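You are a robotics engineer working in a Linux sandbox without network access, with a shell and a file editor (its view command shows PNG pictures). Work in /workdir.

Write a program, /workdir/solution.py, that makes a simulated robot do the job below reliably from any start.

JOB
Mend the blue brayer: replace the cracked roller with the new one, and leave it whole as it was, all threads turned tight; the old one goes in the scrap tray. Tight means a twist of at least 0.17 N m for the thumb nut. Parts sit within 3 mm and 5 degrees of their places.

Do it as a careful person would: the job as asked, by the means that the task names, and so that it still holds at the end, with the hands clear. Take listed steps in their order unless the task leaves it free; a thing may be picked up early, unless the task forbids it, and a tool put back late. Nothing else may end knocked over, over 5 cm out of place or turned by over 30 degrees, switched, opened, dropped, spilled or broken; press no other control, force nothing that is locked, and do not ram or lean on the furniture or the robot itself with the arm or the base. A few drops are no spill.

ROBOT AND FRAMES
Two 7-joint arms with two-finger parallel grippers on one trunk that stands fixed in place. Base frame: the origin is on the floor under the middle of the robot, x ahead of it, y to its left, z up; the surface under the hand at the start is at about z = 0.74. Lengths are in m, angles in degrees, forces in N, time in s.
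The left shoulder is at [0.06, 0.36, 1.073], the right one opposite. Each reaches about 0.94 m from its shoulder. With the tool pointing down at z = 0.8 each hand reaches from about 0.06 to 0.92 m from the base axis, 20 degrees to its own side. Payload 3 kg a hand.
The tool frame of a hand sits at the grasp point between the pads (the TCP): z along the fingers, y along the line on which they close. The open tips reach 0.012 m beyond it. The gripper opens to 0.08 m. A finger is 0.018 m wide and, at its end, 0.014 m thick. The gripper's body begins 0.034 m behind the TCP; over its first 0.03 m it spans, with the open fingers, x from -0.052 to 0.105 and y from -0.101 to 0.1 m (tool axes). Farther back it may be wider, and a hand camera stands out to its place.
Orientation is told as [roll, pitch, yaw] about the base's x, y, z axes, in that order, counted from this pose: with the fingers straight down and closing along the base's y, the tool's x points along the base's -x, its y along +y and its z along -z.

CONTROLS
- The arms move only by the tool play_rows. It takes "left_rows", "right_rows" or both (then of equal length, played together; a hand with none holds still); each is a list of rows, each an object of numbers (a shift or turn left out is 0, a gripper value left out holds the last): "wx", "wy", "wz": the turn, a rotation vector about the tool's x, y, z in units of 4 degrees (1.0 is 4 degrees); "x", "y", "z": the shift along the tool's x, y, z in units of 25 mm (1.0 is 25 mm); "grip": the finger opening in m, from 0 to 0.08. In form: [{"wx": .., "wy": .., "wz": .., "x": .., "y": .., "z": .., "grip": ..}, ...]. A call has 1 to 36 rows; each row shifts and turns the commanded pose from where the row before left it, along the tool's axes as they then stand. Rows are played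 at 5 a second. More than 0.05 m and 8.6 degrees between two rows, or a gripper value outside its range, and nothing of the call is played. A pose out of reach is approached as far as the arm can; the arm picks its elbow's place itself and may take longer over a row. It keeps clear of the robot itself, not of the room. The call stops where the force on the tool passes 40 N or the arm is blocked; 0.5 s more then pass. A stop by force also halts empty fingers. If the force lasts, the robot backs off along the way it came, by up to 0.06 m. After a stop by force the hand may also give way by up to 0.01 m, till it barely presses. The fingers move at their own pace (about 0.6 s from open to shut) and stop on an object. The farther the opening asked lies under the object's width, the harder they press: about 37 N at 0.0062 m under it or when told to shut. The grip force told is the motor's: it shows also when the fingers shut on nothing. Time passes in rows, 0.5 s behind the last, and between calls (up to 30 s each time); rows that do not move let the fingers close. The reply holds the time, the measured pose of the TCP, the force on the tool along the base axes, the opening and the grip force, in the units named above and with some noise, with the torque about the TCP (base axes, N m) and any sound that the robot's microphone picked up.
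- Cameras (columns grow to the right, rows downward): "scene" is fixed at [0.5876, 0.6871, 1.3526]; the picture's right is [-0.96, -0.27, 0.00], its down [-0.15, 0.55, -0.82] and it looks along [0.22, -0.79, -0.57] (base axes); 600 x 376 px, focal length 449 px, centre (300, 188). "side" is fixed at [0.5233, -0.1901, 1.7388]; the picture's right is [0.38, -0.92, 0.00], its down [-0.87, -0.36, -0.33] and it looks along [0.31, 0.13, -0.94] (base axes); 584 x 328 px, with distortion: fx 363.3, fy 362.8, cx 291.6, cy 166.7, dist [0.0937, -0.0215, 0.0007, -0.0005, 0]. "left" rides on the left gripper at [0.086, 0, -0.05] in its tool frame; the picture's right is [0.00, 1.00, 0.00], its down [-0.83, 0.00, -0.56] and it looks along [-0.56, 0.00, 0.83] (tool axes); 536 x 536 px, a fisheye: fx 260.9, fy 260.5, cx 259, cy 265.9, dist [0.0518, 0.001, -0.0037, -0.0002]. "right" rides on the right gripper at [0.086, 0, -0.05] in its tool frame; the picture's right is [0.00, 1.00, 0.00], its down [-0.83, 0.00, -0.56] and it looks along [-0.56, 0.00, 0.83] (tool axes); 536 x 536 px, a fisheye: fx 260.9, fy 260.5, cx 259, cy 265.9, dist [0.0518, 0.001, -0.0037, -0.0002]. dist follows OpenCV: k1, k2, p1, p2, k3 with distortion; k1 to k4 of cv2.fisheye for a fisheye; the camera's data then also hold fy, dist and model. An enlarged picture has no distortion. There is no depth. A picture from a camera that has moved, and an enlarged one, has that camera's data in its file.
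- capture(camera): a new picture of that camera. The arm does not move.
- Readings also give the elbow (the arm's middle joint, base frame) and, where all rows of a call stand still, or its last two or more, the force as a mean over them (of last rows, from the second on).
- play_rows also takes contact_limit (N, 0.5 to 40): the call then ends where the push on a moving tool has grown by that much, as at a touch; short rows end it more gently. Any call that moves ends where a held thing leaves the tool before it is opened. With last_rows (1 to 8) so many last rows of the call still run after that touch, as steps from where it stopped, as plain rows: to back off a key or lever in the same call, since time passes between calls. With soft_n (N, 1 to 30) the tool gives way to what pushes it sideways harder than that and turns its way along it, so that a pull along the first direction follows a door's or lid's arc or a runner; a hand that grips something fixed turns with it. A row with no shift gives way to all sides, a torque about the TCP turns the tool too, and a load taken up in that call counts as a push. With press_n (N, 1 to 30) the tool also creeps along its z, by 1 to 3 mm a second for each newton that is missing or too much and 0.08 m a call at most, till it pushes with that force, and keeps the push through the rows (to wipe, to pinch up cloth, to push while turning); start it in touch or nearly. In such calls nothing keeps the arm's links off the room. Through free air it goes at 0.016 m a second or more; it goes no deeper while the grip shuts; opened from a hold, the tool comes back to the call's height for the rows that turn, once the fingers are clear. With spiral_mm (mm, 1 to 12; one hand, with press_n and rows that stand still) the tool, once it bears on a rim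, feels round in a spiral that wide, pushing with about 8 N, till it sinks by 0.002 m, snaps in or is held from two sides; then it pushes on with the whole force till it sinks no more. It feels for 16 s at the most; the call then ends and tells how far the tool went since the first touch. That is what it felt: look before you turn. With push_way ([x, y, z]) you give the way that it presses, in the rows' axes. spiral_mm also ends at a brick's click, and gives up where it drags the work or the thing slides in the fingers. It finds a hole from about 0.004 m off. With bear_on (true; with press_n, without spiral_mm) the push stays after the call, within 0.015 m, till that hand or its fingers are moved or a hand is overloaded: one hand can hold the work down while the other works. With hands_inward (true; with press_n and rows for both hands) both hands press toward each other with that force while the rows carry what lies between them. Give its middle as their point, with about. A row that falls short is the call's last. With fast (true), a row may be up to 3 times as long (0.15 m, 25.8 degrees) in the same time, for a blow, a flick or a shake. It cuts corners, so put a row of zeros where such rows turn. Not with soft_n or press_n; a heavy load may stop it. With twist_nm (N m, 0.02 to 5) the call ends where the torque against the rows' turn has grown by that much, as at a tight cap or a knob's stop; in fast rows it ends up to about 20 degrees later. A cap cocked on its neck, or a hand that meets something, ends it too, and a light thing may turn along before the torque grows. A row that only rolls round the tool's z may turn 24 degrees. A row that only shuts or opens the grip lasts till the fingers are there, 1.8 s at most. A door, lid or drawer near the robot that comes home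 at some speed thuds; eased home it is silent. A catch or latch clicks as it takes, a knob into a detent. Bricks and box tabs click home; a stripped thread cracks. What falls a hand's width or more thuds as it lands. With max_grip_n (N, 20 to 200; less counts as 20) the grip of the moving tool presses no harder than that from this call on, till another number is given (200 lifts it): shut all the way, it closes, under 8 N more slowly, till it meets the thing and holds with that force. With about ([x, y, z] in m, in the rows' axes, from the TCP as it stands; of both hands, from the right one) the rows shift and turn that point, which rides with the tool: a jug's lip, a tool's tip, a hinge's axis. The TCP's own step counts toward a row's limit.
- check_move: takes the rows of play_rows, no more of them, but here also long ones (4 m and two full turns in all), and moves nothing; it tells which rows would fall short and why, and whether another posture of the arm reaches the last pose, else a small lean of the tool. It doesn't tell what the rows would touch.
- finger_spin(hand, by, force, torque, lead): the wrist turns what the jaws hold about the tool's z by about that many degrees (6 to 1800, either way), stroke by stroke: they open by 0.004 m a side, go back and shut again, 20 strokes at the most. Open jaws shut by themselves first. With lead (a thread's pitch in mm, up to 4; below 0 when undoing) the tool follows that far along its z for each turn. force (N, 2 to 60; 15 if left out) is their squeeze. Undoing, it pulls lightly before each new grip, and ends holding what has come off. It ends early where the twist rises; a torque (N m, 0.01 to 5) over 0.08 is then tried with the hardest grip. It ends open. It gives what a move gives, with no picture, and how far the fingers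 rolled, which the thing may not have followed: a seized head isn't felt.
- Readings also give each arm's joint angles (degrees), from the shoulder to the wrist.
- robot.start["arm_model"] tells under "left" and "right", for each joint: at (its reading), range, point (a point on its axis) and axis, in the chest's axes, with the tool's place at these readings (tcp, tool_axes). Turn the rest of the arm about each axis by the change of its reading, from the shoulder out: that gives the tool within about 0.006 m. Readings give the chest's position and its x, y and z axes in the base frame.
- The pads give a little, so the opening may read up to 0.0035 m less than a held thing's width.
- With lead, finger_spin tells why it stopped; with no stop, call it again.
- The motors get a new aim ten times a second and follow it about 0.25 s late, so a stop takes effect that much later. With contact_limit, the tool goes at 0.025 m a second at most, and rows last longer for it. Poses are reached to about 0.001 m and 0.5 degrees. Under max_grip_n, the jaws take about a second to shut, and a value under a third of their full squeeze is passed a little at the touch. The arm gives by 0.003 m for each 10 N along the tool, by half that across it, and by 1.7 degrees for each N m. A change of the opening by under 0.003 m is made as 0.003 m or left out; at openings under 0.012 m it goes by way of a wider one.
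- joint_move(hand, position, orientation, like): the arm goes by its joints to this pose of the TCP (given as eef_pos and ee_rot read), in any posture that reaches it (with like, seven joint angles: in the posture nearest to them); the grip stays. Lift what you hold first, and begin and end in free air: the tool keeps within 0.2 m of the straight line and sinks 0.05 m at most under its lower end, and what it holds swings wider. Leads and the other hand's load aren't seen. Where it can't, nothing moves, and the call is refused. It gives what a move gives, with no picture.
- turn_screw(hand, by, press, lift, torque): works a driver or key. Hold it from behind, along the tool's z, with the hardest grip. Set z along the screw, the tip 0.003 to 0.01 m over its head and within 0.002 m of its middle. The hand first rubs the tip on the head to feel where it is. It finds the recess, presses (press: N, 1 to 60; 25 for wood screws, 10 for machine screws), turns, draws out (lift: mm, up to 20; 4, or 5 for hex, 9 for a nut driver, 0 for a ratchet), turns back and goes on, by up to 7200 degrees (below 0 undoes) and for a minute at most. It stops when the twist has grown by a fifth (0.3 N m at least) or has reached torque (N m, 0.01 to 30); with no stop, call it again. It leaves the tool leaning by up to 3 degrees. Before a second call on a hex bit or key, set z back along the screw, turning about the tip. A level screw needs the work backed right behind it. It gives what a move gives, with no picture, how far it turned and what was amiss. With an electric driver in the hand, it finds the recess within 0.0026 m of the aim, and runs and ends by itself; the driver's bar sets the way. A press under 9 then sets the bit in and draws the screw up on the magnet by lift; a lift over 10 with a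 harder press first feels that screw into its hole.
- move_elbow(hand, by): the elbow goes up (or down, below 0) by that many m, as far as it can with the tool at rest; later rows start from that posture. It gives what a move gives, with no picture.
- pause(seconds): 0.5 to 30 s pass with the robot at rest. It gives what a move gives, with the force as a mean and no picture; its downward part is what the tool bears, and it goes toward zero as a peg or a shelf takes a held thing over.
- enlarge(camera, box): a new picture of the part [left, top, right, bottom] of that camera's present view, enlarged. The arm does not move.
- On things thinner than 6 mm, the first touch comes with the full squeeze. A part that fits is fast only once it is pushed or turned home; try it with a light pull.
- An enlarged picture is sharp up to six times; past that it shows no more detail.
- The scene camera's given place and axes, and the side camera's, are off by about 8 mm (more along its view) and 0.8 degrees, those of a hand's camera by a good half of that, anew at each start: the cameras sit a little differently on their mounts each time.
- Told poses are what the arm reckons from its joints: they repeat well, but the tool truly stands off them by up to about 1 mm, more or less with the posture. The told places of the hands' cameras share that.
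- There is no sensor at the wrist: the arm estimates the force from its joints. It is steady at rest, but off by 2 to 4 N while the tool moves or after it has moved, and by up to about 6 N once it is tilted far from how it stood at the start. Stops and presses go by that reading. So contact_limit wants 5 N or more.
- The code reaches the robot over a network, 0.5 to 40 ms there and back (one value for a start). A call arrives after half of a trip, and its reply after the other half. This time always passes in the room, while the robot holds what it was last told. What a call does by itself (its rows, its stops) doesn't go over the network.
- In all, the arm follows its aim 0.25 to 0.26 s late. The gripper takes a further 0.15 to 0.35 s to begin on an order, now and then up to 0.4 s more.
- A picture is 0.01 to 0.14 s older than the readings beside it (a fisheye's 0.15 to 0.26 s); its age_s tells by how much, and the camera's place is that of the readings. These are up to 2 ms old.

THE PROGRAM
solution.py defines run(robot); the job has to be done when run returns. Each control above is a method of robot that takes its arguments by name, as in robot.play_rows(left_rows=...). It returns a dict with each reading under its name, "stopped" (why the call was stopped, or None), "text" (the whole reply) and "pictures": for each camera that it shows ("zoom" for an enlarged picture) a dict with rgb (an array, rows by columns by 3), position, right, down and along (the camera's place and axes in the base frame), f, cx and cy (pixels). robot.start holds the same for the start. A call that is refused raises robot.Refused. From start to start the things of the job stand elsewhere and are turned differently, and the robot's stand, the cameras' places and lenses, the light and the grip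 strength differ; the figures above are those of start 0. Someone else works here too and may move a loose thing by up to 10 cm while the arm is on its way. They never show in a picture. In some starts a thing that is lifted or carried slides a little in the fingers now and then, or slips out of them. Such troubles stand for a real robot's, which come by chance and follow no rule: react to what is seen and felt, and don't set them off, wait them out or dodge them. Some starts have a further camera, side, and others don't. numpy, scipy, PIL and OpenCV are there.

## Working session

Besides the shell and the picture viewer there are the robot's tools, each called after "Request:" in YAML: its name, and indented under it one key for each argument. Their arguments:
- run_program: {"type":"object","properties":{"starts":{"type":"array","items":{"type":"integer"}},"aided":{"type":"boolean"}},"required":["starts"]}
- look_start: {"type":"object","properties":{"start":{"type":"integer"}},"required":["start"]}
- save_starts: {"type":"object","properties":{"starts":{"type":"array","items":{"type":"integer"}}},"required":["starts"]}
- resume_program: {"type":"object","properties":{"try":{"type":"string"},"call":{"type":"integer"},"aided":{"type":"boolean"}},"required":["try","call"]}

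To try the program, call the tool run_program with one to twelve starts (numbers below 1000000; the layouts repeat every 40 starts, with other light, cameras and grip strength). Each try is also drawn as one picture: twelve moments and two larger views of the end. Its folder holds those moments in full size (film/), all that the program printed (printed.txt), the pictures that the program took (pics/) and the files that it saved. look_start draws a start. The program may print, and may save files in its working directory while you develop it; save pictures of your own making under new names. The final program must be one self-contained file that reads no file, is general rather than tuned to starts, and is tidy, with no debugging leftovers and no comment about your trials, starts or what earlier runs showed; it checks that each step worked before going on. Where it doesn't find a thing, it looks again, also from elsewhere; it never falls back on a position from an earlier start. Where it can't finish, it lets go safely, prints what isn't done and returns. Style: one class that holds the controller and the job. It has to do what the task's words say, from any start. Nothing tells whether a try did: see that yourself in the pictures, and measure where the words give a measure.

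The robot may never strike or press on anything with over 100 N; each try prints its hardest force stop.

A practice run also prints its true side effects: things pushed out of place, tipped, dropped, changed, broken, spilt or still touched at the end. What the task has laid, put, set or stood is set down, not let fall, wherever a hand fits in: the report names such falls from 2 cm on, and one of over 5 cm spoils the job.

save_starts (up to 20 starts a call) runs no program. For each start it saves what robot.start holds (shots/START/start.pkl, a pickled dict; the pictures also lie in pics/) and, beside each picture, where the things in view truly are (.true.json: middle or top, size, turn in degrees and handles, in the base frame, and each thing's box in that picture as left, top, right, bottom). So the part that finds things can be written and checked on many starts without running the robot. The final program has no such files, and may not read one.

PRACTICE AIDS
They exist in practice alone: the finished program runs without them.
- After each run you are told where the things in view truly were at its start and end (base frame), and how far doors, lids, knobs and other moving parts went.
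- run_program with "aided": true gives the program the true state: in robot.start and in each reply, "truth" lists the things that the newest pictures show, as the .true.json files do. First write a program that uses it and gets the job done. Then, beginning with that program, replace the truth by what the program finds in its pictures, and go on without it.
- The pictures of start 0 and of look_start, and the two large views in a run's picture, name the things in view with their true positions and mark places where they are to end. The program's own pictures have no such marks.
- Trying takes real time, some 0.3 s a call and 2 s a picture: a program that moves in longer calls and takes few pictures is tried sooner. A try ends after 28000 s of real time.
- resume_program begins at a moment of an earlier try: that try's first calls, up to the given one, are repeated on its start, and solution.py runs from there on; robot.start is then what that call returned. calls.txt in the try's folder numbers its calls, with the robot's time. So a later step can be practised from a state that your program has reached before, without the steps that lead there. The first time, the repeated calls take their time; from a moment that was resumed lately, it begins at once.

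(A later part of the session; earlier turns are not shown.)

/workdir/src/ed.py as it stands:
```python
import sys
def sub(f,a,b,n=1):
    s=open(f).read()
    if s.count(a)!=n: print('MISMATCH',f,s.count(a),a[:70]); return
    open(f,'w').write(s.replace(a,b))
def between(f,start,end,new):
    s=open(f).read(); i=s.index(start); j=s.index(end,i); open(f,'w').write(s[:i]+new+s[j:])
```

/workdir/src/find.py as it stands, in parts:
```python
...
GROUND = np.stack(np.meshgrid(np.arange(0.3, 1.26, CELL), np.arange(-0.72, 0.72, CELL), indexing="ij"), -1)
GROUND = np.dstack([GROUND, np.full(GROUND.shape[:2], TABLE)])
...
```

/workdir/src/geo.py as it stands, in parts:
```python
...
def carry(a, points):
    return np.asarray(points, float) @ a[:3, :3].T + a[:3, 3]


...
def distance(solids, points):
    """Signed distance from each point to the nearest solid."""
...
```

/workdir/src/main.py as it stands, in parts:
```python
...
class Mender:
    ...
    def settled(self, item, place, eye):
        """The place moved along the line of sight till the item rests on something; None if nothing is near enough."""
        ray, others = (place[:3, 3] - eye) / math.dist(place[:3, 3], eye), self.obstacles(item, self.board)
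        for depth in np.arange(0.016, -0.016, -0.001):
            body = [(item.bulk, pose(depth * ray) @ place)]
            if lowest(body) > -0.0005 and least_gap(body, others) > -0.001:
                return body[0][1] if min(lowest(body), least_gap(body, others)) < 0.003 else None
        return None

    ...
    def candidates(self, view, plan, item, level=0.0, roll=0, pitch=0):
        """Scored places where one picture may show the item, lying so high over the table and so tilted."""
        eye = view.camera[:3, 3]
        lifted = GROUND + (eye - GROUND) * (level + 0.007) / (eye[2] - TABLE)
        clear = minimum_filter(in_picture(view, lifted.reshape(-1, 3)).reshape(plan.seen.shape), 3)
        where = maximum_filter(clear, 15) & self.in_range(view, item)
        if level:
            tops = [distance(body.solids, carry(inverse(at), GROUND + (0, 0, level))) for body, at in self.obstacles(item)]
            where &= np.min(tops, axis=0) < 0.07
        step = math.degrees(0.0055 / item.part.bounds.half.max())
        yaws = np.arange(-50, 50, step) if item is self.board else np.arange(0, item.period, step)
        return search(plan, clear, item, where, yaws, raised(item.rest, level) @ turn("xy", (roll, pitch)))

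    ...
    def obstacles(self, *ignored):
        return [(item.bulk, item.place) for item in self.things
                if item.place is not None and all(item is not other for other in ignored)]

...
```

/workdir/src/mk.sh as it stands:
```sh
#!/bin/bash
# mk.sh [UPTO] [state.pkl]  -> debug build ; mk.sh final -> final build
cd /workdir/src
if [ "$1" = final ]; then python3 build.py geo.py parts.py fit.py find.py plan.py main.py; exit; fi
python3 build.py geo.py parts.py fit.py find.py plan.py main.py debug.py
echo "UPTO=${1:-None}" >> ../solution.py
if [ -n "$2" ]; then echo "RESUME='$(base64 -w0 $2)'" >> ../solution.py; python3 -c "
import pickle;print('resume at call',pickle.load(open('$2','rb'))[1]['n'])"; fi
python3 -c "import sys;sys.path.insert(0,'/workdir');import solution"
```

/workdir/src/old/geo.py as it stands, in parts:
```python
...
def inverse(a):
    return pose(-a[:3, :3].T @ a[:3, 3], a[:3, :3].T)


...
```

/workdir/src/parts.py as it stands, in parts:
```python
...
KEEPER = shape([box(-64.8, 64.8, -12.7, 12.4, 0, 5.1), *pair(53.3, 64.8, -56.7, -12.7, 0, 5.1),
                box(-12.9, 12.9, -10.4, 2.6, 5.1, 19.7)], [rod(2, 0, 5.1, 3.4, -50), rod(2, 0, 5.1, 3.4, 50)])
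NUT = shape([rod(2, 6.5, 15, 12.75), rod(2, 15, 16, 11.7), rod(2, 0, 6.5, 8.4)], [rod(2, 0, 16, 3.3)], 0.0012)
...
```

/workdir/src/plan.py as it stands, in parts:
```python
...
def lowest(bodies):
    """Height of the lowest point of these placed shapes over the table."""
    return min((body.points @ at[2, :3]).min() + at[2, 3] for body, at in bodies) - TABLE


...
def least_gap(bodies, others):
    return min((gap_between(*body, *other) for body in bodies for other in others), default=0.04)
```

```bash
cd /workdir/src; cat parts.py plan.py find.py
```

```text
from geo import *

# ---------------------------------------------------------------- the hand and the things on the table

HAND_SOLIDS = [box(-21, 21, -102, 102, -110, -33), box(-53, -29, -18, 18, -83, -45), rod(2, -270, -110, 47)]
HAND = shape(HAND_SOLIDS + [box(76, 113, -18, 18, -87, -48), box(21, 76, -18, 18, -100, -70)], pitch=0.008)


@functools.lru_cache(maxsize=None)
def jaws(millimetres):
    """The two fingers at this opening."""
    half, solids = millimetres / 2, []
    for side in (-1, 1):
        solids += [box(-10, 10, side * half, side * (half + 15), -12, 12.5),
                   box(-11, 11, side * (half + 4), side * (half + 28), -34, -10)]
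    return shape(solids, pitch=0.005)


# The brayer's axes: the origin on the table midway between the studs, x along the roller, y along the handle.
FERRULE = [rod(1, 12.6, 30.7, 8, 0, 27.4)]
FRAME = [box(-65, 65, -12.6, 12.6, 22, 36), *pair(53.3, 65, -37.4, -12.6, 17, 36),
         *pair(53.3, 65, -46.3, -37.4, 17, 27), *pair(53.3, 65, -57.5, -46.3, 17, 36),
         *pair(53.5, 64.7, -56.5, -45, 0, 17), *pair(53.5, 64.7, 0.3, 11, 0, 22),
         rod(2, 36, 51.8, 3, -50), rod(2, 36, 51.8, 3, 50), *FERRULE]
HANDLE = [rod(1, 30.7, 142, 13.7, 0, 27.4)]
ROLLER = shape([rod(0, -49.5, 49.5, 21.9), rod(0, -51, 51, 20.5), rod(0, -64, 64, 3.4)])
KEEPER = shape([box(-64.8, 64.8, -12.7, 12.4, 0, 5.1), *pair(53.3, 64.8, -56.7, -12.7, 0, 5.1),
                box(-12.9, 12.9, -10.4, 2.6, 5.1, 19.7)], [rod(2, 0, 5.1, 3.4, -50), rod(2, 0, 5.1, 3.4, 50)])
NUT = shape([rod(2, 6.5, 15, 12.75), rod(2, 15, 16, 11.7), rod(2, 0, 6.5, 8.4)], [rod(2, 0, 16, 3.3)], 0.0012)
CRADLE = shape([box(-65, 65, -63, 63, 0, 6), *pair(53.3, 65, -63, 63, 6, 27), *pair(53.3, 65, -63, -44.5, 27, 36),
                *pair(53.3, 65, -35.5, 35.5, 27, 36), *pair(53.3, 65, 44.5, 63, 27, 36)])
TRAY = shape([box(-88, 88, -58, 58, 0, 4), *pair(87, 90, -57, 57, 0, 30), box(-87, 87, 57, 60, 0, 30),
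              box(-87, 87, -60, -57, 0, 30)], pitch=0.004)
BOARD = shape([box(0, 2, -210, 210, 0, 297)], pitch=0.005)

ROLLER_RADIUS = 0.0219
HANDLE_WIDTH = 0.0278
HOLD = pose((0, 0.12, 0.0195)) @ turn("x", -20) @ upright((0, 0, 0), -90)     # the left tool, deep over the handle
HOLD_LOOK = upright((0, 0.09, 0.105), -90)                                    # and where it looks before that
NUT_LEVEL = 0.022           # height of the right tool over a nut's seat while it turns the nut
NUT_OPENING = 0.032
STROKE = 120                # degrees that a nut is turned between two grips
FREE_RISE = 0.006           # a nut that has left its thread rests this high over its seat
STROKES_TO_FREE = 19
LYING = (4, 4, 0, 0, 0, 3)  # how far off, in mm and degrees, a first find of something flat on the table may be


def grip(point, yaw, lean, depth):
    """A tool pose in a part's axes that stops short of the point by depth, leaning about its closing line."""
    return backed(upright(point, yaw) @ turn("y", lean), depth)


def patch(weight, solid):
    """Points on a flat box and just round it, weighted so that they sum up how its colour stands out."""
    wide = solid.half > 0
    inner = np.stack(np.meshgrid(*[np.linspace(-h, h, 7) if h else [0.0] for h in solid.half]), -1).reshape(-1, 3)
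    border = inner[np.any(np.abs(inner[:, wide]) > 0.99 * solid.half[wide], axis=1)]
    outer = border / np.maximum(solid.half, 1e-9) * (solid.half + 0.012)
    weights = np.r_[np.full(len(inner), weight / len(inner)), np.full(len(outer), -weight / len(outer))]
    return np.c_[solid.mid + np.r_[0.85 * inner, outer], weights]


def thing(name, part, bulk=None, tint=1.0, patches=(), period=360, rest=np.eye(4), spins=(np.eye(4),),
          slack=LYING, lies=(), room=0.0015, **more):
    """Something on the table.

    part is the outline that pictures show, bulk what is to be kept clear of, tint how much bluer than the table its
    patches are. It lies in the pose rest, looks alike after period degrees, and is as good after any of its spins.
    A part that has fallen is sought on each of its perches (level, roll and pitch), first round the point where it
    was lost. Seen from close by, it may have come to rest in any of its lies (yaw, roll and pitch), the likeliest first.
    """
    return SimpleNamespace(name=name, part=part, bulk=shape(bulk or part.solids, pitch=0.006), tint=tint, period=period,
                           patches=np.concatenate([np.zeros((0, 4)), *(patch(*p) for p in patches)]), rest=rest,
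                           spins=spins, slack=slack, lies=lies, place=None, mounted=False, fallen=False,
                           lost=np.array([0.75, 0, TABLE]), room=room, **more)


def roller(name, tint):
    """The first grips are those that also suit the brayer, where the hand leans away from the bar."""
    return thing(name, ROLLER, tint=tint, patches=[(1, box(-51, 51, -22, 22, 0, 0))], period=180,
                 rest=pose((0, 0, ROLLER_RADIUS)), slack=(4, 4, 4, 0, 3, 3), width=0.043, opening=0.056,
                 lies=[(0, 0, 0), (0, 0, -18), (0, 0, 18)], fallen_slack=(4, 4, 5, 0, 7, 4),
                 perches=[(0, 0, 0), (0.022, 0, 0), (0.042, 0, 0), (0.018, 0, 18), (0.018, 0, -18)],
                 spins=[turn("x", roll) @ turn("z", yaw) for roll in (0, -6, 6, -12, 12, -19, 19, -27, 27) for yaw in (0, 180)],
                 grips=[grip((x, 0, 0), 0, lean, 0.006) for lean in (0, -15, 15, -24, 30, 40) for x in (0, -0.02, 0.02, -0.036, 0.036)],
                 seat=pose((0, -0.042, 0.031)), seat_spin=turn("x", 25), seat_grips=3, hovers=(0.034, 0.013), sunk=0.0025)


def lug_grips(height):
    return [grip((0, -0.004, height + 0.0125), yaw, lean, 0.008) for lean in (0, -18, 18, 35) for yaw in (90, 270)]


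WHOLE_GRIPS = lug_grips(0.036)      # on the brayer: by the keeper's lug while that is fast, else by the handle's root
OPENED_GRIPS = [grip((0, 0.045, 0.0274), yaw, lean, 0.003) for lean in (0, -18, 18) for yaw in (90, 270)]
ON_ROLLER = [grip((0, 0, ROLLER_RADIUS + abs(lean) / 6500), 0, lean, 0.012) for lean in (0, -22, 22, 35)]     # tips on its top
AXLE_OPENING = 0.016
AXLE_GRIPS = [grip((math.copysign(0.068, lean), 0, 0.0055), 0, lean, 0) for lean in (26, 32, 38, 46, -29)]


def keeper():
    return thing("keeper plate", KEEPER, tint=0.18, width=0.0253, opening=0.036, grips=lug_grips(0),
                 lies=[(0, 0, 0), (0, 18, 0), (0, -18, 0), (0, 0, 15), (0, 0, -15), (0, -36, 0), (0, 36, 0)],
                 fallen_slack=(4, 4, 5, 7, 7, 4),
                 perches=[(0, 0, 0), (0.022, 0, 0), (0.045, 0, 0), (0.008, -35, 0), (0.031, 33, 0), (0.02, 0, 18), (0.02, 0, -18)],
                 patches=[(0.6, box(-65, 65, -12, 12, 5, 5)), *((0.2, arm) for arm in pair(54, 64, -56, -26, 5, 5))],
                 seat=pose((0, 0, 0.036)), seat_spin=np.eye(4), seat_grips=1, hovers=(0.026, 0.0185), sunk=0.0025)


def nut(name, x, first_yaw):
    """first_yaw is where a stroke begins, in the brayer's axes, so that the right hand stays clear of the left."""
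    return thing(name, NUT, tint=-0.3, patches=[(1, box(-9, 9, -9, 9, 12, 12))], period=1, width=0.024, opening=NUT_OPENING,
                 slack=(4, 4, 0, 0, 0, 0), tight_rise=0.0, room=0.0005, fallen_slack=(3, 3, 3, 3, 7, 8),
                 lies=[(yaw, 0, pitch) for pitch, step in ((0, 360), (180, 360), (49, 30), (90, 30), (22, 60))
                       for yaw in range(0, 360, step)],
                 spins=[turn("z", yaw) for yaw in range(0, 360, 30)], first_yaw=first_yaw,
                 grips=[grip((0, 0, 0.011), 0, lean, depth) for lean, depth in ((0, 0.0105), (-15, 0.008), (30, 0.008))],
                 seat=pose((x, 0, 0.041)), seat_spin=turn("z", 90), seat_grips=1, hovers=(0.02, 0.013), sunk=0.008)


def toppled(item, place):
    return item.part is NUT and place[2, 2] < math.cos(math.radians(20))


def brayer():
    """Its height seems uncertain till the cameras are calibrated on it."""
    return thing("brayer", shape(FRAME), slack=(4, 4, 5, 0, 0, 3), tint=0.18, width=0.026, opening=0.036,
                 patches=[(0.5, box(-65, 65, -64, 6, 36, 36)), (-0.3, box(-11, 11, 50, 140, 27, 27)),
                          *((-0.15, top) for top in pair(40, 60, -10, 10, 52, 52))])


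def fixtures():
    return (thing("instruction board", BOARD, [box(-3, 40, -225, 225, -10, 305)], 0.15,
                  [(1, box(0, 0, -210, 210, 0, 40))], rest=turn("y", 27), slack=(4, 15, 3, 1, 0.5, 2)),
            thing("scrap tray", TRAY, tint=-0.25, patches=[(1, box(-90, 90, -60, 60, 15, 15))], period=180),
            thing("roller cradle", CRADLE, period=180))
from parts import *

# ---------------------------------------------------------------- the arms

SIDE = {"left": 1, "right": -1}
OTHER = {"left": "right", "right": "left"}
SHOULDER = {hand: np.array([0.06, 0.36 * side, 1.073]) for hand, side in SIDE.items()}
REST = {hand: upright((0.62, 0.48 * side, 0.95), 0) for hand, side in SIDE.items()}
POSTURE = [-12, 12, 0, 118, 0, 48, -12]        # the joints at rest, with the elbow straight up
LOOKOUTS = {hand: [upright((x, y * side, z), yaw * side) for x, y, z, yaw in (
    (0.70, 0.20, 1.0, 0), (0.66, 0.40, 0.98, 15), (0.72, 0.03, 0.99, -20), (0.62, 0.25, 0.93, 0), (0.72, 0.28, 0.93, -70))]
    for hand, side in SIDE.items()}
OUTLOOKS = {hand: [upright((0.6, y * side, 1.03), -15 * side) @ turn("y", -30) for y in (0.14, 0.3)]
            for hand, side in SIDE.items()}          # the hand leans back, so that its camera shows the whole board
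HOVER = 0.045               # the hand takes its last look this far from a grip
TRIES = 6

# A way to handle a part: grip is the tool's pose in the part's axes, tool its pose in the room.
Way = collections.namedtuple("Way", "hand grip cost tool", defaults=(None,))
by_cost = operator.attrgetter("cost")


def middle_yaw(hand, point):
    """The yaw at which the wrist is midway between its stops."""
    way = point - SHOULDER[hand]
    return math.degrees(math.atan2(way[1], way[0])) - 45 * SIDE[hand]


def lean_and_yaw(hand, tool):
    """The tool's lean as a rotation vector, and its yaw counted within the wrist's range."""
    up = -tool[:3, 2]
    sine = math.hypot(up[0], up[1])
    lean = np.array([-up[1], up[0], 0]) * math.atan2(sine, up[2]) / max(sine, 1e-9)
    yaw, middle = math.degrees(math.atan2(-tool[1, 0] - tool[0, 1], tool[1, 1] - tool[0, 0])), middle_yaw(hand, tool[:3, 3])
    return lean, middle + wrap(yaw - middle)


def wrist(hand, tool):
    """Where the forearm ends."""
    bend = backed(tool, 0.207)[:3, 3]
    across = SHOULDER[hand] - bend - ((SHOULDER[hand] - bend) @ tool[:3, 2]) * tool[:3, 2]
    return bend + 0.088 * across / np.linalg.norm(across)


def stretch(hand, tool):
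    return math.dist(SHOULDER[hand], wrist(hand, tool))


def arms_apart(tools, spare):
    """Whether, seen from above, each forearm stays as far from the other hand as the robot demands."""
    for hand in SIDE:
        forearm = np.linspace(wrist(hand, tools[hand]), SHOULDER[hand], 20)
        if np.linalg.norm((forearm - backed(tools[OTHER[hand]], 0.16)[:3, 3])[:, :2], axis=1).min() < 0.198 + spare:
            return False
    return True


def reaches(hand, tool, spare=0.0):
    return stretch(hand, tool) < 0.697 - spare and abs(lean_and_yaw(hand, tool)[1] - middle_yaw(hand, tool[:3, 3])) < 145


def awkwardness(hand, tool):
    lean, yaw = lean_and_yaw(hand, tool)
    return (0.6 * np.linalg.norm(lean) + abs(yaw - middle_yaw(hand, tool[:3, 3]) - 45 * SIDE[hand]) / 1500
            + 10 * max(stretch(hand, tool) - 0.675, 0))


def plain_ways(hands, grips):
    return [Way(hand, g, 5 * abs(g[0, 3])) for hand in hands for g in grips]


def seat_ways(part):
    """The ways in which the right hand can fit a part."""
    return plain_ways(["right"], part.grips[:part.seat_grips])


def line(hand, a, b, step):
    """Tool poses from a, not included, straight to b, no two farther apart than one row may take."""
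    (lean0, yaw0), (lean1, yaw1) = lean_and_yaw(hand, a), lean_and_yaw(hand, b)
    swing = abs(yaw1 - yaw0) + math.degrees(np.linalg.norm(lean1 - lean0))
    count = max(1, math.ceil(max(apart(a, b)[0] / step, swing / 8) - 1e-6))
    return [pose(a[:3, 3] + t * (b[:3, 3] - a[:3, 3]), Rotation.from_rotvec(lean0 + t * (lean1 - lean0)).as_matrix())
            @ upright((0, 0, 0), yaw0 + t * (yaw1 - yaw0)) for t in np.arange(1, count + 1) / count]


def row(a, b):
    step = offset(a, b)
    return dict(zip(("x", "y", "z", "wx", "wy", "wz"), np.r_[step[:3] / 0.025, np.degrees(step[3:]) / 4].tolist()))


def rolls(degrees, step=24):
    """Rows that add so many degrees to the yaw of an upright tool."""
    count = math.ceil(abs(degrees) / step)
    return [{"wz": -degrees / count / 4} for _ in range(count)]


def hand_bodies(tool, opening):
    return [(HAND, tool), (jaws(round(1000 * opening)), tool)]


def lowest(bodies):
    """Height of the lowest point of these placed shapes over the table."""
    return min((body.points @ at[2, :3]).min() + at[2, 3] for body, at in bodies) - TABLE


def head_grips(place):
    """Grips across the head of a nut that lies anyhow, each with how far down the head's sides the pads come."""
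    head = carry(place, (0, 0, 0.011))
    top = max(head[2] + 0.004 * abs(place[2, 2]), TABLE + 0.0095)
    tools = [upright((*head[:2], top), yaw) @ turn("y", lean) for yaw in range(0, 360, 10) for lean in (-24, -12, 0, 15, 30, 48)]
    return [(inverse(place) @ raised(tool, np.abs(tool[2, :3]) @ (0.009, 0, 0.012) - bite), bite)
            for tool in tools for bite in (0.002, 0.005, 0.009) if abs(tool[:3, 1] @ place[:3, 2]) < 0.2]


def righted(item, grasp):
    """The pose, about the origin, in which the hand can lay a nut down nearest to upright when it has this grip."""
    tool = max((upright((0, 0, 0), 0) @ turn("y", lean) for lean in range(-24, 46, 3)),
               key=lambda tool: (tool @ inverse(grasp))[2, 2])
    place = pose(axes=(tool @ inverse(grasp))[:3, :3])
    return raised(place, -TABLE - min(lowest([(item.bulk, place)]), lowest(hand_bodies(place @ grasp, item.opening)) - 0.0035))


def least_gap(bodies, others):
    return min((gap_between(*body, *other) for body in bodies for other in others), default=0.04)
from fit import *
from parts import *

CELL = 0.003
GROUND = np.stack(np.meshgrid(np.arange(0.3, 1.26, CELL), np.arange(-0.72, 0.72, CELL), indexing="ij"), -1)
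GROUND = np.dstack([GROUND, np.full(GROUND.shape[:2], TABLE)])


def plan_view(view):
    """The picture laid on the table: its edges' directions, how bright and blue it is, and where it shows brass."""
    pixels = project(view.lens, carry(inverse(view.camera), GROUND))
    fine = sample(view.image, cv2.resize(pixels, None, fx=2, fy=2))
    gx, gy = (cv2.Sobel(fine, cv2.CV_32F, *order, scale=1 / 8) for order in ((0, 1), (1, 0)))
    edges = np.dstack([(gy * gy - gx * gx).sum(-1), -2 * (gx * gy).sum(-1)])
    power = np.linalg.norm(edges, axis=-1)
    edges /= (np.maximum(power, 2 * cv2.GaussianBlur(power, (0, 0), 2.5)) + 0.01 ** 2)[..., None]
    edges = cv2.resize(cv2.GaussianBlur(edges, (0, 0), 1), None, fx=0.5, fy=0.5)
    seen = in_picture(view, GROUND.reshape(-1, 3)).reshape(GROUND.shape[:2])
    colour = np.log(sample(cv2.GaussianBlur(view.rgb.astype(np.float32), (0, 0), 1.5), pixels) + 8)
    span = np.linalg.norm(GROUND - view.camera[:3, 3] - 0.2 * view.camera[:3, 2], axis=-1)[seen]
    nearby = colour[seen][span < np.percentile(span, 25)]
    colour -= np.median(nearby[nearby.sum(1) > np.percentile(nearby.sum(1), 40)], axis=0)
    blue, green = colour @ np.float32([-1, 0, 1]), colour @ np.float32([-1, 2, -1])
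    return SimpleNamespace(camera=view.camera, seen=seen, edges=edges[..., 0] + 1j * edges[..., 1],
                           light=colour.mean(-1), blue=blue, brass=(green > 0.12) & (blue < -0.05))


def on_table(eye, points):
    """Where the lines of sight through these points meet the table."""
    return eye[:2] + (points[:, :2] - eye[:2]) * (eye[2] - TABLE) / (eye[2] - points[:, 2:])


def right_colour(view, plan, item, place):
    """Whether the picture has about the item's colour where that would be."""
    eye = plan.camera[:3, 3]
    if item.part is NUT:
        return hidden(NUT.solids, carry(inverse(place), GROUND[plan.brass]), carry(inverse(place), eye)).sum() > 5
    points = carry(place, item.patches[item.patches[:, 3] > 0, :3])
    cells = (on_table(eye, points[in_picture(view, points)]) - GROUND[0, 0, :2]) / CELL
    return len(cells) > 10 and 0.3 < np.median(sample(plan.blue, cells[None, :, ::-1])) / item.tint < 2.6


def search(plan, clear, item, where, yaws, rest):
    """The likeliest places of a thing that lies in the pose rest but for its yaw, best first, each with its score.

    Only the clear cells of the plan view count, and the thing's origin has to be in one of the cells marked in where.
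    """
    eye, patches = plan.camera[:3, 3], item.patches
    edges, tint = plan.edges * clear, np.clip(plan.blue / item.tint, -1, 1) * clear
    if len(patches):
        where = where & maximum_filter(tint > 0.6, 21)
    tile = max(8, int(0.26 * (eye[2] - TABLE) / CELL))
    cells, stride = np.argwhere(where), [where.shape[1], 1]
    turned = [(yaw, turn("z", yaw) @ rest) for yaw in yaws]

    @functools.lru_cache(maxsize=None)
    def marks(way):
        points, tangents = outline(item.part, np.array(way) * 0.1)
        low = np.flatnonzero(carry(item.rest, points)[:, 2] < 0.06)
        low = low[::1 + len(low) // 200]
        return len(low), np.r_[points[low], points[low] + 1e-3 * tangents[low], patches[:, :3]]

    found = []
    for key in np.unique(cells // tile, axis=0):
        mine = cells[np.all(cells // tile == key, axis=1)]
        centre = np.round(mine.mean(0)).astype(int)
        origin = GROUND[tuple(centre)]
        for yaw, lying in turned:
            way = (eye - origin) @ lying[:3, :3]
            count, points = marks(tuple(np.round(4 * way / np.linalg.norm(way))))
            points = carry(lying, points) + origin
            scale, shadow = np.mean((eye[2] - TABLE) / (eye[2] - points[:, 2])), on_table(eye, points)
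            runs = (shadow[count:2 * count] - shadow[:count]) @ [1, 1j]
            weights = np.conj(runs ** 2) / (np.abs(runs) + 1e-9) / np.abs(runs).sum()
            shifts = np.round((mine - centre) * scale).astype(int)
            at = np.round((shadow - GROUND[0, 0, :2]) / CELL).astype(int) @ stride + (shifts @ stride)[:, None]
            score = (2 * np.einsum("sn,n", edges.take(at[:, :count], mode="clip"), weights).real
                     + np.einsum("sn,n", tint.take(at[:, 2 * count:], mode="clip"), patches[:, 3]))
            found.append((score.max(), *(origin[:2] + shifts[score.argmax()] * CELL / scale), yaw))
    kept = []
    for score, x, y, yaw in sorted(found, reverse=True):
        if len(kept) < 5 and all(math.hypot(x - k[1], y - k[2]) > 0.015 or abs(wrap(yaw - k[3])) > 20 for k in kept):
            kept.append((score, x, y, yaw))
    return [(score, flat(x, y, yaw) @ rest) for score, x, y, yaw in kept]
```

```bash
cd /workdir/src; cat > e5.py <<'EOF'
from ed import *
sub('main.py','''            if lowest(body) > -0.0005 and least_gap(body, others) > -0.001:
                return body[0][1] if min(lowest(body), least_gap(body, others)) < 0.003 else None
''','''            height, gap = lowest(body), least_gap(body, others)
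            if height > -0.0005 and gap > -0.001:
                leaning = item.part is not NUT and abs(place[2, 2 * (item.part is KEEPER)] - (item.part is KEEPER)) > 0.05
                return body[0][1] if min(height, gap) < 0.003 and not (leaning and gap > 0.012) else None
''')
sub('main.py','''            tops = [distance(body.solids, carry(inverse(at), GROUND + (0, 0, level))) for body, at in self.obstacles(item)]
            where &= np.min(tops, axis=0) < 0.07
''','''            tops = [distance(body.solids, carry(inverse(at), GROUND + (0, 0, level)))
                    for body, at in self.obstacles(item, self.board)]
            where &= np.min(tops, axis=0) < 0.07
''')
EOF
python3 e5.py; cat t31.py; export OMP_NUM_THREADS=1 OPENBLAS_NUM_THREADS=1; time python3 t34.py 282/v08 282/v09 293/v07 293/v08
```

```text
from main import *
from dbg import *
import pickle,glob,sys
def load(f):
    d=pickle.load(open(f,'rb')); V=[]
    for v in d['views']:
        rgb=cv2.imdecode(v['jpg'],1); V.append(SimpleNamespace(lens={**v['lens'],'rgb':rgb},rgb=rgb,image=edge_image(rgb),camera=v['camera'],screens=v['screens'],fingers=v['fingers']))
    return d,V
if __name__=='__main__':
  for f in sorted(glob.glob('../runs/0*/*nut_fallen.pkl')):
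    d=pickle.load(open(f,'rb'))
    T=[t for t in d['truth'] or [] if t['name']=='thumb nut']
    print(f[8:30],len(d['views']),np.round(d['views'][0]['camera'][:3,3],2),[(np.round(np.array(t['centre'])*1000).astype(int).tolist(),t['tilt']) for t in T],None if d['place'] is None else np.round(d['place'][:3,3]*1000))
282/v084 [([629, -472, 770], 41)] => False [ 629 -155  780]z0.00 [525 -96 765]z0.00 [ 535 -111  759]z0.23 [528 -88 765]z0.27
282/v086 [([629, -472, 770], 41)] => False [ 676 -180  792]p0.26 [ 639 -246  796]p0.28 [ 526 -266  765]p0.29 [532 -89 766]p0.33
282/v088 [([629, -472, 770], 41)] => False 
282/v090 [([629, -472, 770], 41)] => False [732 495 745]z0.27 [901 485 745]z0.17 [733 507 745]z0.28 [877 514 745]z0.00
282/v092 [([629, -472, 770], 41)] => ([629, -469, 773], 41) [ 636 -157  780]z0.45 [ 627 -466  770]z0.74 [ 629 -471  781]z0.73 [ 639 -468  778]z0.33
282/v094 [([629, -472, 770], 41)] => False [825 514 745]z0.00 [825 498 745]z0.31 [774 535 745]z0.16 [797 541 745]z0.21
282/v096 [([629, -472, 770], 41)] => False [ 634 -171  796]z0.33
293/v072 [([726, -244, 782], 146)] => ([726, -244, 782], 18) [ 724 -245  782]z0.80 [ 732 -245  781]z0.80 [ 702 -244  798]z0.40 [ 729 -232  767]z0.00
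293/v075 [([606, -344, 767], 33)] => ([606, -345, 768], 34) [ 615 -349  768]z0.72 [ 577 -326  745]z0.00 [ 699 -289  788]z0.20 [ 698 -101  769]z0.15
293/v077 [([606, -344, 767], 33)] => ([606, -345, 767], 34) [ 612 -348  765]z0.75 [ 614 -351  767]z0.37 [ 615 -350  765]z0.16 [ 582 -320  745]z0.28
293/v079 [([606, -344, 767], 33)] => ([607, -343, 769], 35) [ 609 -341  761]z0.78 [ 583 -326  745]z0.47 [ 611 -335  781]z0.79 [ 613 -352  767]z0.33
293/v081 [([606, -344, 767], 33)] => False [686 518 745]z0.18
293/v083 [([606, -344, 767], 33)] => ([606, -345, 768], 34) [ 610 -347  780]z0.71 [ 610 -346  766]z0.71 [ 610 -345  765]z0.71 [ 613 -353  767]z0.35
293/v085 [([606, -344, 767], 33)] => False 
293/v087 [([606, -344, 767], 33)] => False [585  12 792]z0.28 [539  63 781]z0.26 [558 198 765]z0.16 [672 300 772]z0.37
real	3m32.947s
user	3m25.452s
sys	0m1.098s
```

```bash
cd /workdir/src; cat > e6.py <<'EOF'
from ed import *
sub('main.py','''                leaning = item.part is not NUT and abs(place[2, 2 * (item.part is KEEPER)] - (item.part is KEEPER)) > 0.05
                return body[0][1] if min(height, gap) < 0.003 and not (leaning and gap > 0.012) else None
''','''                return body[0][1] if gap < 0.003 or height < 0.003 and (gap < 0.012 or not leaning(item, place)) else None
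''')
sub('parts.py','''def brayer():''','''def leaning(item, place):
    """Whether a roller or the keeper needs something besides the table to lie like this."""
    return item.part is not NUT and abs(place[2, 0]) > 0.1 or item.part is KEEPER and abs(place[2, 1]) > 0.2


def brayer():''')
EOF
python3 e6.py; export OMP_NUM_THREADS=1 OPENBLAS_NUM_THREADS=1; cat allmock.sh; time bash allmock.sh | tail -50
```

```text
export OMP_NUM_THREADS=1 OPENBLAS_NUM_THREADS=1; cd /workdir/src; B=${1:-0}
(timeout 570 python3 mock.py $(seq $B $((B+19))) > m0.txt 2>&1 &  timeout 570 python3 mock.py $(seq $((B+20)) $((B+39))) > m1.txt 2>&1; wait); cat m0.txt m1.txt | sed 's/The brayer is mended.*/OK/; s/Not done.*//; s/0\.\([0-9][0-9]\)/\1/g; s/ calls [0-9]*//; s/ {}//; s/ front//' | awk '/^==/{printf "%s", $0; next}{print}' | tr -s ' ' > m.txt
echo "OK: $(grep -c OK m.txt) of $(grep -c == m.txt)"; grep -v OK m.txt | cut -c1-300; grep "reach" m.txt | cut -c1-300
OK: 40 of 40
real	7m34.065s
user	14m5.143s
sys	0m0.252s
```

```bash
cd /workdir/src; ./mk.sh final; cd ..; wc solution.py; awk 'length>130{c++} length>120{d++} END{print c,d}' solution.py; python3 -m pyflakes solution.py 2>&1 | head; cat src/build.py; sed -n 1,400p solution.py
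```

```text
 1778 11049 91572 solution.py
5 33
python3.13: No module named pyflakes
import sys,re
out=[]
for f in sys.argv[1:]:
    s=open('/workdir/src/'+f).read()
    s=re.sub(r'^from (geo|fit|parts|xctl|find|plan|main) import \*\n','',s,flags=re.M)
    out.append(s.strip('\n'))
open('/workdir/solution.py','w').write('\n\n\n'.join(out)+'\n')
"""Mends the brayer: swaps its cracked roller for the new one and puts the old one in the scrap tray.

The left hand steadies the brayer by its handle while the right one works on it. Things are found in the hand
cameras' pictures by their colours and outlines, and are looked at again just before each grip and each fitting.
Places are 4 x 4 matrices in the base frame, in m; the sizes of parts are given in mm.
"""
import collections
import functools
import itertools
import math
import operator
from types import SimpleNamespace

import cv2
import numpy as np
from numpy.linalg import inv as inverse
from scipy.ndimage import label, maximum_filter, maximum_filter1d, minimum_filter, uniform_filter1d
from scipy.optimize import least_squares
from scipy.spatial.transform import Rotation

TABLE = 0.74
DOWN = np.diag([-1.0, 1.0, -1.0])       # tool axes when roll, pitch and yaw are all zero
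CORNERS = np.array([(x, y, z) for x in (-1, 1) for y in (-1, 1) for z in (-1, 1)])


# ---------------------------------------------------------------- poses

def pose(position=(0, 0, 0), axes=np.eye(3)):
    out = np.eye(4)
    out[:3, :3], out[:3, 3] = axes, position
    return out


def turn(axis, degrees):
    return pose(axes=Rotation.from_euler(axis, degrees, degrees=True).as_matrix())


def flat(x, y, yaw, z=TABLE):
    return pose((x, y, z)) @ turn("z", yaw)


def upright(position, yaw):
    """A tool pose with the fingers straight down."""
    return pose(position) @ turn("z", yaw) @ pose(axes=DOWN)


def raised(a, height):
    return pose((0, 0, height)) @ a


def sliding(about, shift):
    """The motion on the table by x and y with a turn by yaw about the place of a pose."""
    return pose(about[:3, 3]) @ flat(*shift, 0) @ pose(-about[:3, 3])


def backed(tool, length):
    return tool @ pose((0, 0, -length))


def carry(a, points):
    return np.asarray(points, float) @ a[:3, :3].T + a[:3, 3]


def nudge(a, step):
    """The pose shifted and turned along its own axes (three lengths, a rotation vector)."""
    return a @ pose(step[:3], Rotation.from_rotvec(step[3:]).as_matrix())


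def offset(a, b):
    """The step that nudge needs to get from a to b."""
    d = inverse(a) @ b
    return np.r_[d[:3, 3], Rotation.from_matrix(d[:3, :3]).as_rotvec()]


def apart(a, b):
    """How far two poses differ, in m and in degrees."""
    step = offset(a, b)
    return np.linalg.norm(step[:3]), math.degrees(np.linalg.norm(step[3:]))


def yaw_of(a):
    return math.degrees(math.atan2(a[1, 0], a[0, 0]))


def wrap(degrees):
    return (degrees + 180) % 360 - 180


# ---------------------------------------------------------------- shapes made of boxes and rods

def box(x0, x1, y0, y1, z0, z1, axis=None):
    lo, hi = np.minimum([x0, y0, z0], [x1, y1, z1]), np.maximum([x0, y0, z0], [x1, y1, z1])
    return SimpleNamespace(mid=(lo + hi) / 2000, half=(hi - lo) / 2000, axis=axis)


def rod(axis, start, end, radius, a=0.0, b=0.0):
    """A cylinder along the axis 0, 1 or 2; a and b are its other two coordinates."""
    spans = [(a - radius, a + radius), (b - radius, b + radius)]
    spans.insert(axis, (start, end))
    return box(*spans[0], *spans[1], *spans[2], axis=axis)


def pair(x0, x1, *rest):
    return [box(x0, x1, *rest), box(-x0, -x1, *rest)]


def shifted(solids, place):
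    return [SimpleNamespace(mid=s.mid + place[:3, 3], half=s.half, axis=s.axis) for s in solids]


def distance(solids, points):
    """Signed distance from each point to the nearest solid."""
    best = np.full(points.shape[:-1], np.inf)
    for s in solids:
        rel = np.abs(points - s.mid)
        if s.axis is None:
            gaps = rel - s.half
        else:
            i, j = (s.axis + 1) % 3, (s.axis + 2) % 3
            gaps = np.stack([rel[..., s.axis] - s.half[s.axis], np.hypot(rel[..., i], rel[..., j]) - s.half[i]], -1)
        best = np.minimum(best, np.linalg.norm(np.maximum(gaps, 0), axis=-1) + np.minimum(gaps.max(-1), 0))
    return best


def hidden(solids, points, eye):
    """Which points have a solid between them and the eye."""
    ray = eye - points
    ray = np.where(np.abs(ray) < 1e-9, 1e-9, ray)
    out = np.zeros(len(points), bool)
    for s in solids:
        rel = points - s.mid
        t0, t1 = (-s.half - rel) / ray, (s.half - rel) / ray
        enter, leave = np.minimum(t0, t1).max(1), np.maximum(t0, t1).min(1)
        if s.axis is not None:
            across = [(s.axis + 1) % 3, (s.axis + 2) % 3]
            p, d = rel[:, across], ray[:, across]
            a, b = (d * d).sum(1), (p * d).sum(1)
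            disc = b * b - a * ((p * p).sum(1) - s.half[across[0]] ** 2)
            root = np.sqrt(np.maximum(disc, 0))
            enter, leave = np.maximum(enter, (-b - root) / a), np.minimum(leave, (-b + root) / a)
        out |= (leave > np.maximum(enter, 0)) & (enter < 1)
    return out


def rim(s, side, pitch):
    """Points round one end of a rod (side 0: its middle), with the two directions that lead out of it there."""
    i, j = (s.axis + 1) % 3, (s.axis + 2) % 3
    angles = np.linspace(0, 2 * np.pi, max(12, int(2 * np.pi * s.half[i] / pitch)), endpoint=False)
    radial = np.outer(np.cos(angles), np.eye(3)[i]) + np.outer(np.sin(angles), np.eye(3)[j])
    axial = np.tile(side * np.eye(3)[s.axis], (len(angles), 1))
    return s.mid + radial * s.half[i] + axial * s.half[s.axis], radial, axial


def along(s, axis, pitch):
    count = max(1, round(2 * s.half[axis] / pitch))
    return s.mid + np.outer((np.arange(count) + 0.5) / count * 2 - 1, np.eye(3)[axis] * s.half[axis])


def shape(solids, holes=(), pitch=0.0025):
    """A rigid part: its solids, points along its sharp outer edges and round its holes' mouths, and more on its skin."""
    edges = []
    for s in solids:
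        if s.axis is not None:
            edges += [rim(s, side, pitch) for side in (-1, 1)]
            continue
        for axis in range(3):
            line = along(s, axis, pitch)
            for a, b in ((-1, -1), (-1, 1), (1, -1), (1, 1)):
                n1, n2 = a * np.eye(3)[(axis + 1) % 3], b * np.eye(3)[(axis + 2) % 3]
                edges.append((line + (n1 + n2) * s.half, np.tile(n1, (len(line), 1)), np.tile(n2, (len(line), 1))))
    points, n1, n2 = (np.concatenate(c) for c in zip(*edges))
    free = np.all([distance(solids, points + 3e-4 * n) > 0 for n in (n1 + n2, n1 - n2, n2 - n1)], axis=0)
    edges = [(points[free], n1[free], n2[free])] + [rim(s, side, pitch / 2) for s in holes for side in (-1, 1)]
    points, n1, n2 = (np.concatenate(c) for c in zip(*edges))
    bounds = box(*1000 * np.c_[points.min(0), points.max(0)].ravel())
    hoops = [rim(s, 0, 0.008)[0] - s.mid + centre for s in solids if s.axis is not None
             for centre in along(s, s.axis, max(s.half[(s.axis + 1) % 3], 0.008))]
    return SimpleNamespace(solids=solids, points=points, tangents=np.cross(n1, n2), outward=n1 + n2, pitch=pitch,
                           skin=np.concatenate([points, *hoops]), bounds=bounds, radius=np.linalg.norm(bounds.half))


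def gap_between(a, at_a, b, at_b):
    """The least distance between two placed shapes; exact only where it is under 4 cm."""
    least = 0.04
    if math.dist(carry(at_a, a.bounds.mid), carry(at_b, b.bounds.mid)) > a.radius + b.radius + least:
        return least
    for one, other, relation in ((a, b, inverse(at_b) @ at_a), (b, a, inverse(at_a) @ at_b)):
        points = carry(relation, one.skin)
        points = points[np.all(np.abs(points - other.bounds.mid) < other.bounds.half + least, axis=1)]
        if len(points):
            least = min(least, distance(other.solids, points).min())
    return least


def outline(part, eye):
    """The edge and silhouette points of a part that an eye (in the part's axes) can see, with tangents."""
    groups = [(part.points, part.tangents, part.outward)]
    for s in part.solids:
        if s.axis is None:
            continue
        axial = np.eye(3)[s.axis]
        to_eye = (eye - s.mid) * (1 - axial)
        span, radius = np.linalg.norm(to_eye), s.half[(s.axis + 1) % 3]
        if span > 1.5 * radius:
            line = along(s, s.axis, part.pitch)
            for side in (-1, 1):
                n = (radius * to_eye + side * math.sqrt(span ** 2 - radius ** 2) * np.cross(axial, to_eye)) / span ** 2
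                groups.append((line + radius * n, np.tile(axial, (len(line), 1)), np.tile(n, (len(line), 1))))
    points, tangents, outward = (np.concatenate(c) for c in zip(*groups))
    seen = ~hidden(part.solids, points + 1.5e-4 * outward, eye)
    return points[seen], tangents[seen]


# ---------------------------------------------------------------- pictures

def project(lens, points):
    """Pixels of points given in the camera's axes (right, down, along)."""
    x, y, z = points[..., 0], points[..., 1], points[..., 2]
    if lens.get("model") == "fisheye":
        r = np.hypot(x, y) + 1e-12
        angle = np.arctan2(r, z)
        scale = angle * np.polyval([*lens["dist"][::-1], 1], angle ** 2) / r
    else:
        scale = 1 / np.maximum(z, 1e-4)
    return np.stack([lens["cx"] + lens["f"] * x * scale, lens["cy"] + lens.get("fy", lens["f"]) * y * scale], -1)


def sample(image, pixels):
    grid = pixels.reshape(-1, pixels.shape[-2], 2).astype(np.float32)
    out = cv2.remap(image, grid, None, cv2.INTER_LINEAR, borderMode=cv2.BORDER_REPLICATE)
    return out.reshape(*pixels.shape[:-1], *image.shape[2:])


# ---------------------------------------------------------------- the hand and the things on the table

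HAND_SOLIDS = [box(-21, 21, -102, 102, -110, -33), box(-53, -29, -18, 18, -83, -45), rod(2, -270, -110, 47)]
HAND = shape(HAND_SOLIDS + [box(76, 113, -18, 18, -87, -48), box(21, 76, -18, 18, -100, -70)], pitch=0.008)


@functools.lru_cache(maxsize=None)
def jaws(millimetres):
    """The two fingers at this opening."""
    half, solids = millimetres / 2, []
    for side in (-1, 1):
        solids += [box(-10, 10, side * half, side * (half + 15), -12, 12.5),
                   box(-11, 11, side * (half + 4), side * (half + 28), -34, -10)]
    return shape(solids, pitch=0.005)


# The brayer's axes: the origin on the table midway between the studs, x along the roller, y along the handle.
FERRULE = [rod(1, 12.6, 30.7, 8, 0, 27.4)]
FRAME = [box(-65, 65, -12.6, 12.6, 22, 36), *pair(53.3, 65, -37.4, -12.6, 17, 36),
         *pair(53.3, 65, -46.3, -37.4, 17, 27), *pair(53.3, 65, -57.5, -46.3, 17, 36),
         *pair(53.5, 64.7, -56.5, -45, 0, 17), *pair(53.5, 64.7, 0.3, 11, 0, 22),
         rod(2, 36, 51.8, 3, -50), rod(2, 36, 51.8, 3, 50), *FERRULE]
HANDLE = [rod(1, 30.7, 142, 13.7, 0, 27.4)]
ROLLER = shape([rod(0, -49.5, 49.5, 21.9), rod(0, -51, 51, 20.5), rod(0, -64, 64, 3.4)])
KEEPER = shape([box(-64.8, 64.8, -12.7, 12.4, 0, 5.1), *pair(53.3, 64.8, -56.7, -12.7, 0, 5.1),
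                box(-12.9, 12.9, -10.4, 2.6, 5.1, 19.7)], [rod(2, 0, 5.1, 3.4, -50), rod(2, 0, 5.1, 3.4, 50)])
NUT = shape([rod(2, 6.5, 15, 12.75), rod(2, 15, 16, 11.7), rod(2, 0, 6.5, 8.4)], [rod(2, 0, 16, 3.3)], 0.0012)
CRADLE = shape([box(-65, 65, -63, 63, 0, 6), *pair(53.3, 65, -63, 63, 6, 27), *pair(53.3, 65, -63, -44.5, 27, 36),
                *pair(53.3, 65, -35.5, 35.5, 27, 36), *pair(53.3, 65, 44.5, 63, 27, 36)])
TRAY = shape([box(-88, 88, -58, 58, 0, 4), *pair(87, 90, -57, 57, 0, 30), box(-87, 87, 57, 60, 0, 30),
              box(-87, 87, -60, -57, 0, 30)], pitch=0.004)
BOARD = shape([box(0, 2, -210, 210, 0, 297)], pitch=0.005)

ROLLER_RADIUS = 0.0219
HANDLE_WIDTH = 0.0278
HOLD = pose((0, 0.12, 0.0195)) @ turn("x", -20) @ upright((0, 0, 0), -90)     # the left tool, deep over the handle
HOLD_LOOK = upright((0, 0.09, 0.105), -90)                                    # and where it looks before that
NUT_LEVEL = 0.022           # height of the right tool over a nut's seat while it turns the nut
NUT_OPENING = 0.032
STROKE = 120                # degrees that a nut is turned between two grips
FREE_RISE = 0.006           # a nut that has left its thread rests this high over its seat
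STROKES_TO_FREE = 19
LYING = (4, 4, 0, 0, 0, 3)  # how far off, in mm and degrees, a first find of something flat on the table may be


def grip(point, yaw, lean, depth):
    """A tool pose in a part's axes that stops short of the point by depth, leaning about its closing line."""
    return backed(upright(point, yaw) @ turn("y", lean), depth)


def patch(weight, solid):
    """Points on a flat box and just round it, weighted so that they sum up how its colour stands out."""
    wide = solid.half > 0
    inner = np.stack(np.meshgrid(*[np.linspace(-h, h, 7) if h else [0.0] for h in solid.half]), -1).reshape(-1, 3)
    border = inner[np.any(np.abs(inner[:, wide]) > 0.99 * solid.half[wide], axis=1)]
    outer = border / np.maximum(solid.half, 1e-9) * (solid.half + 0.012)
    weights = np.r_[np.full(len(inner), weight / len(inner)), np.full(len(outer), -weight / len(outer))]
    return np.c_[solid.mid + np.r_[0.85 * inner, outer], weights]


def thing(name, part, bulk=None, tint=1.0, patches=(), period=360, rest=np.eye(4), spins=(np.eye(4),),
          slack=LYING, lies=(), room=0.0015, **more):
    """Something on the table.

    part is the outline that pictures show, bulk what is to be kept clear of, tint how much bluer than the table its
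    patches are. It lies in the pose rest, looks alike after period degrees, and is as good after any of its spins.
    A part that has fallen is sought on each of its perches (level, roll and pitch), first round the point where it
    was lost. Seen from close by, it may have come to rest in any of its lies (yaw, roll and pitch), the likeliest first.
    """
    return SimpleNamespace(name=name, part=part, bulk=shape(bulk or part.solids, pitch=0.006), tint=tint, period=period,
                           patches=np.concatenate([np.zeros((0, 4)), *(patch(*p) for p in patches)]), rest=rest,
                           spins=spins, slack=slack, lies=lies, place=None, mounted=False, fallen=False,
                           lost=np.array([0.75, 0, TABLE]), room=room, **more)


def roller(name, tint):
    """The first grips are those that also suit the brayer, where the hand leans away from the bar."""
    return thing(name, ROLLER, tint=tint, patches=[(1, box(-51, 51, -22, 22, 0, 0))], period=180,
                 rest=pose((0, 0, ROLLER_RADIUS)), slack=(4, 4, 4, 0, 3, 3), width=0.043, opening=0.056,
                 lies=[(0, 0, 0), (0, 0, -18), (0, 0, 18)], fallen_slack=(4, 4, 5, 0, 7, 4),
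                 perches=[(0, 0, 0), (0.022, 0, 0), (0.042, 0, 0), (0.018, 0, 18), (0.018, 0, -18)],
                 spins=[turn("x", roll) @ turn("z", yaw) for roll in (0, -6, 6, -12, 12, -19, 19, -27, 27) for yaw in (0, 180)],
                 grips=[grip((x, 0, 0), 0, lean, 0.006) for lean in (0, -15, 15, -24, 30, 40) for x in (0, -0.02, 0.02, -0.036, 0.036)],
                 seat=pose((0, -0.042, 0.031)), seat_spin=turn("x", 25), seat_grips=3, hovers=(0.034, 0.013), sunk=0.0025)


def lug_grips(height):
    return [grip((0, -0.004, height + 0.0125), yaw, lean, 0.008) for lean in (0, -18, 18, 35) for yaw in (90, 270)]


WHOLE_GRIPS = lug_grips(0.036)      # on the brayer: by the keeper's lug while that is fast, else by the handle's root
OPENED_GRIPS = [grip((0, 0.045, 0.0274), yaw, lean, 0.003) for lean in (0, -18, 18) for yaw in (90, 270)]
ON_ROLLER = [grip((0, 0, ROLLER_RADIUS + abs(lean) / 6500), 0, lean, 0.012) for lean in (0, -22, 22, 35)]     # tips on its top
AXLE_OPENING = 0.016
AXLE_GRIPS = [grip((math.copysign(0.068, lean), 0, 0.0055), 0, lean, 0) for lean in (26, 32, 38, 46, -29)]


def keeper():
    return thing("keeper plate", KEEPER, tint=0.18, width=0.0253, opening=0.036, grips=lug_grips(0),
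                 lies=[(0, 0, 0), (0, 18, 0), (0, -18, 0), (0, 0, 15), (0, 0, -15), (0, -36, 0), (0, 36, 0)],
                 fallen_slack=(4, 4, 5, 7, 7, 4),
                 perches=[(0, 0, 0), (0.022, 0, 0), (0.045, 0, 0), (0.008, -35, 0), (0.031, 33, 0), (0.02, 0, 18), (0.02, 0, -18)],
                 patches=[(0.6, box(-65, 65, -12, 12, 5, 5)), *((0.2, arm) for arm in pair(54, 64, -56, -26, 5, 5))],
                 seat=pose((0, 0, 0.036)), seat_spin=np.eye(4), seat_grips=1, hovers=(0.026, 0.0185), sunk=0.0025)


def nut(name, x, first_yaw):
    """first_yaw is where a stroke begins, in the brayer's axes, so that the right hand stays clear of the left."""
    return thing(name, NUT, tint=-0.3, patches=[(1, box(-9, 9, -9, 9, 12, 12))], period=1, width=0.024, opening=NUT_OPENING,
                 slack=(4, 4, 0, 0, 0, 0), tight_rise=0.0, room=0.0005, fallen_slack=(3, 3, 3, 3, 7, 8),
                 lies=[(yaw, 0, pitch) for pitch, step in ((0, 360), (180, 360), (49, 30), (90, 30), (22, 60))
                       for yaw in range(0, 360, step)],
                 spins=[turn("z", yaw) for yaw in range(0, 360, 30)], first_yaw=first_yaw,
                 grips=[grip((0, 0, 0.011), 0, lean, depth) for lean, depth in ((0, 0.0105), (-15, 0.008), (30, 0.008))],
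                 seat=pose((x, 0, 0.041)), seat_spin=turn("z", 90), seat_grips=1, hovers=(0.02, 0.013), sunk=0.008)


def toppled(item, place):
    return item.part is NUT and place[2, 2] < math.cos(math.radians(20))


def leaning(item, place):
    """Whether a roller or the keeper needs something besides the table to lie like this."""
    return item.part is not NUT and abs(place[2, 0]) > 0.1 or item.part is KEEPER and abs(place[2, 1]) > 0.2


def brayer():
    """Its height seems uncertain till the cameras are calibrated on it."""
    return thing("brayer", shape(FRAME), slack=(4, 4, 5, 0, 0, 3), tint=0.18, width=0.026, opening=0.036,
                 patches=[(0.5, box(-65, 65, -64, 6, 36, 36)), (-0.3, box(-11, 11, 50, 140, 27, 27)),
                          *((-0.15, top) for top in pair(40, 60, -10, 10, 52, 52))])


def fixtures():
    return (thing("instruction board", BOARD, [box(-3, 40, -225, 225, -10, 305)], 0.15,
                  [(1, box(0, 0, -210, 210, 0, 40))], rest=turn("y", 27), slack=(4, 15, 3, 1, 0.5, 2)),
            thing("scrap tray", TRAY, tint=-0.25, patches=[(1, box(-90, 90, -60, 60, 15, 15))], period=180),
            thing("roller cradle", CRADLE, period=180))


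DRAWS = np.random.default_rng(0).normal(size=(4000, 6)) * np.linspace(0, 1, 4000)[:, None] ** 0.2


def edge_image(rgb):
    """Brightness and two colour differences, lightly smoothed."""
    mix = np.float32([[0.33, 0.34, 0.33], [1, -1, 0], [0.5, 0.5, -1]])
    return cv2.GaussianBlur(cv2.transform((rgb.astype(np.float32) / 255) ** 0.7, mix), (0, 0), 0.8)


def in_picture(view, points, screens=None):
    """Which points of the room this view shows, behind none of the screens, which are its own unless given."""
    local = carry(inverse(view.camera), points)
    pixels = project(view.lens, local)
    seen = np.all((pixels > 4) & (pixels < np.array(view.rgb.shape[1::-1]) - 5), axis=1)
    seen &= local[:, 2] > 0.52 * np.linalg.norm(local, axis=1)
    for solids, at in screens or view.screens:
        seen[seen] = ~hidden(solids, carry(inverse(at), points[seen]), (inverse(at) @ view.camera)[:3, 3])
    return seen


def in_sight(view, part, place):
    """The part's outline points that this view shows, with their tangents, in the part's axes."""
    points, tangents = outline(part, (inverse(place) @ view.camera)[:3, 3])
    seen = in_picture(view, carry(place, points))
    return points[seen], tangents[seen]
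```

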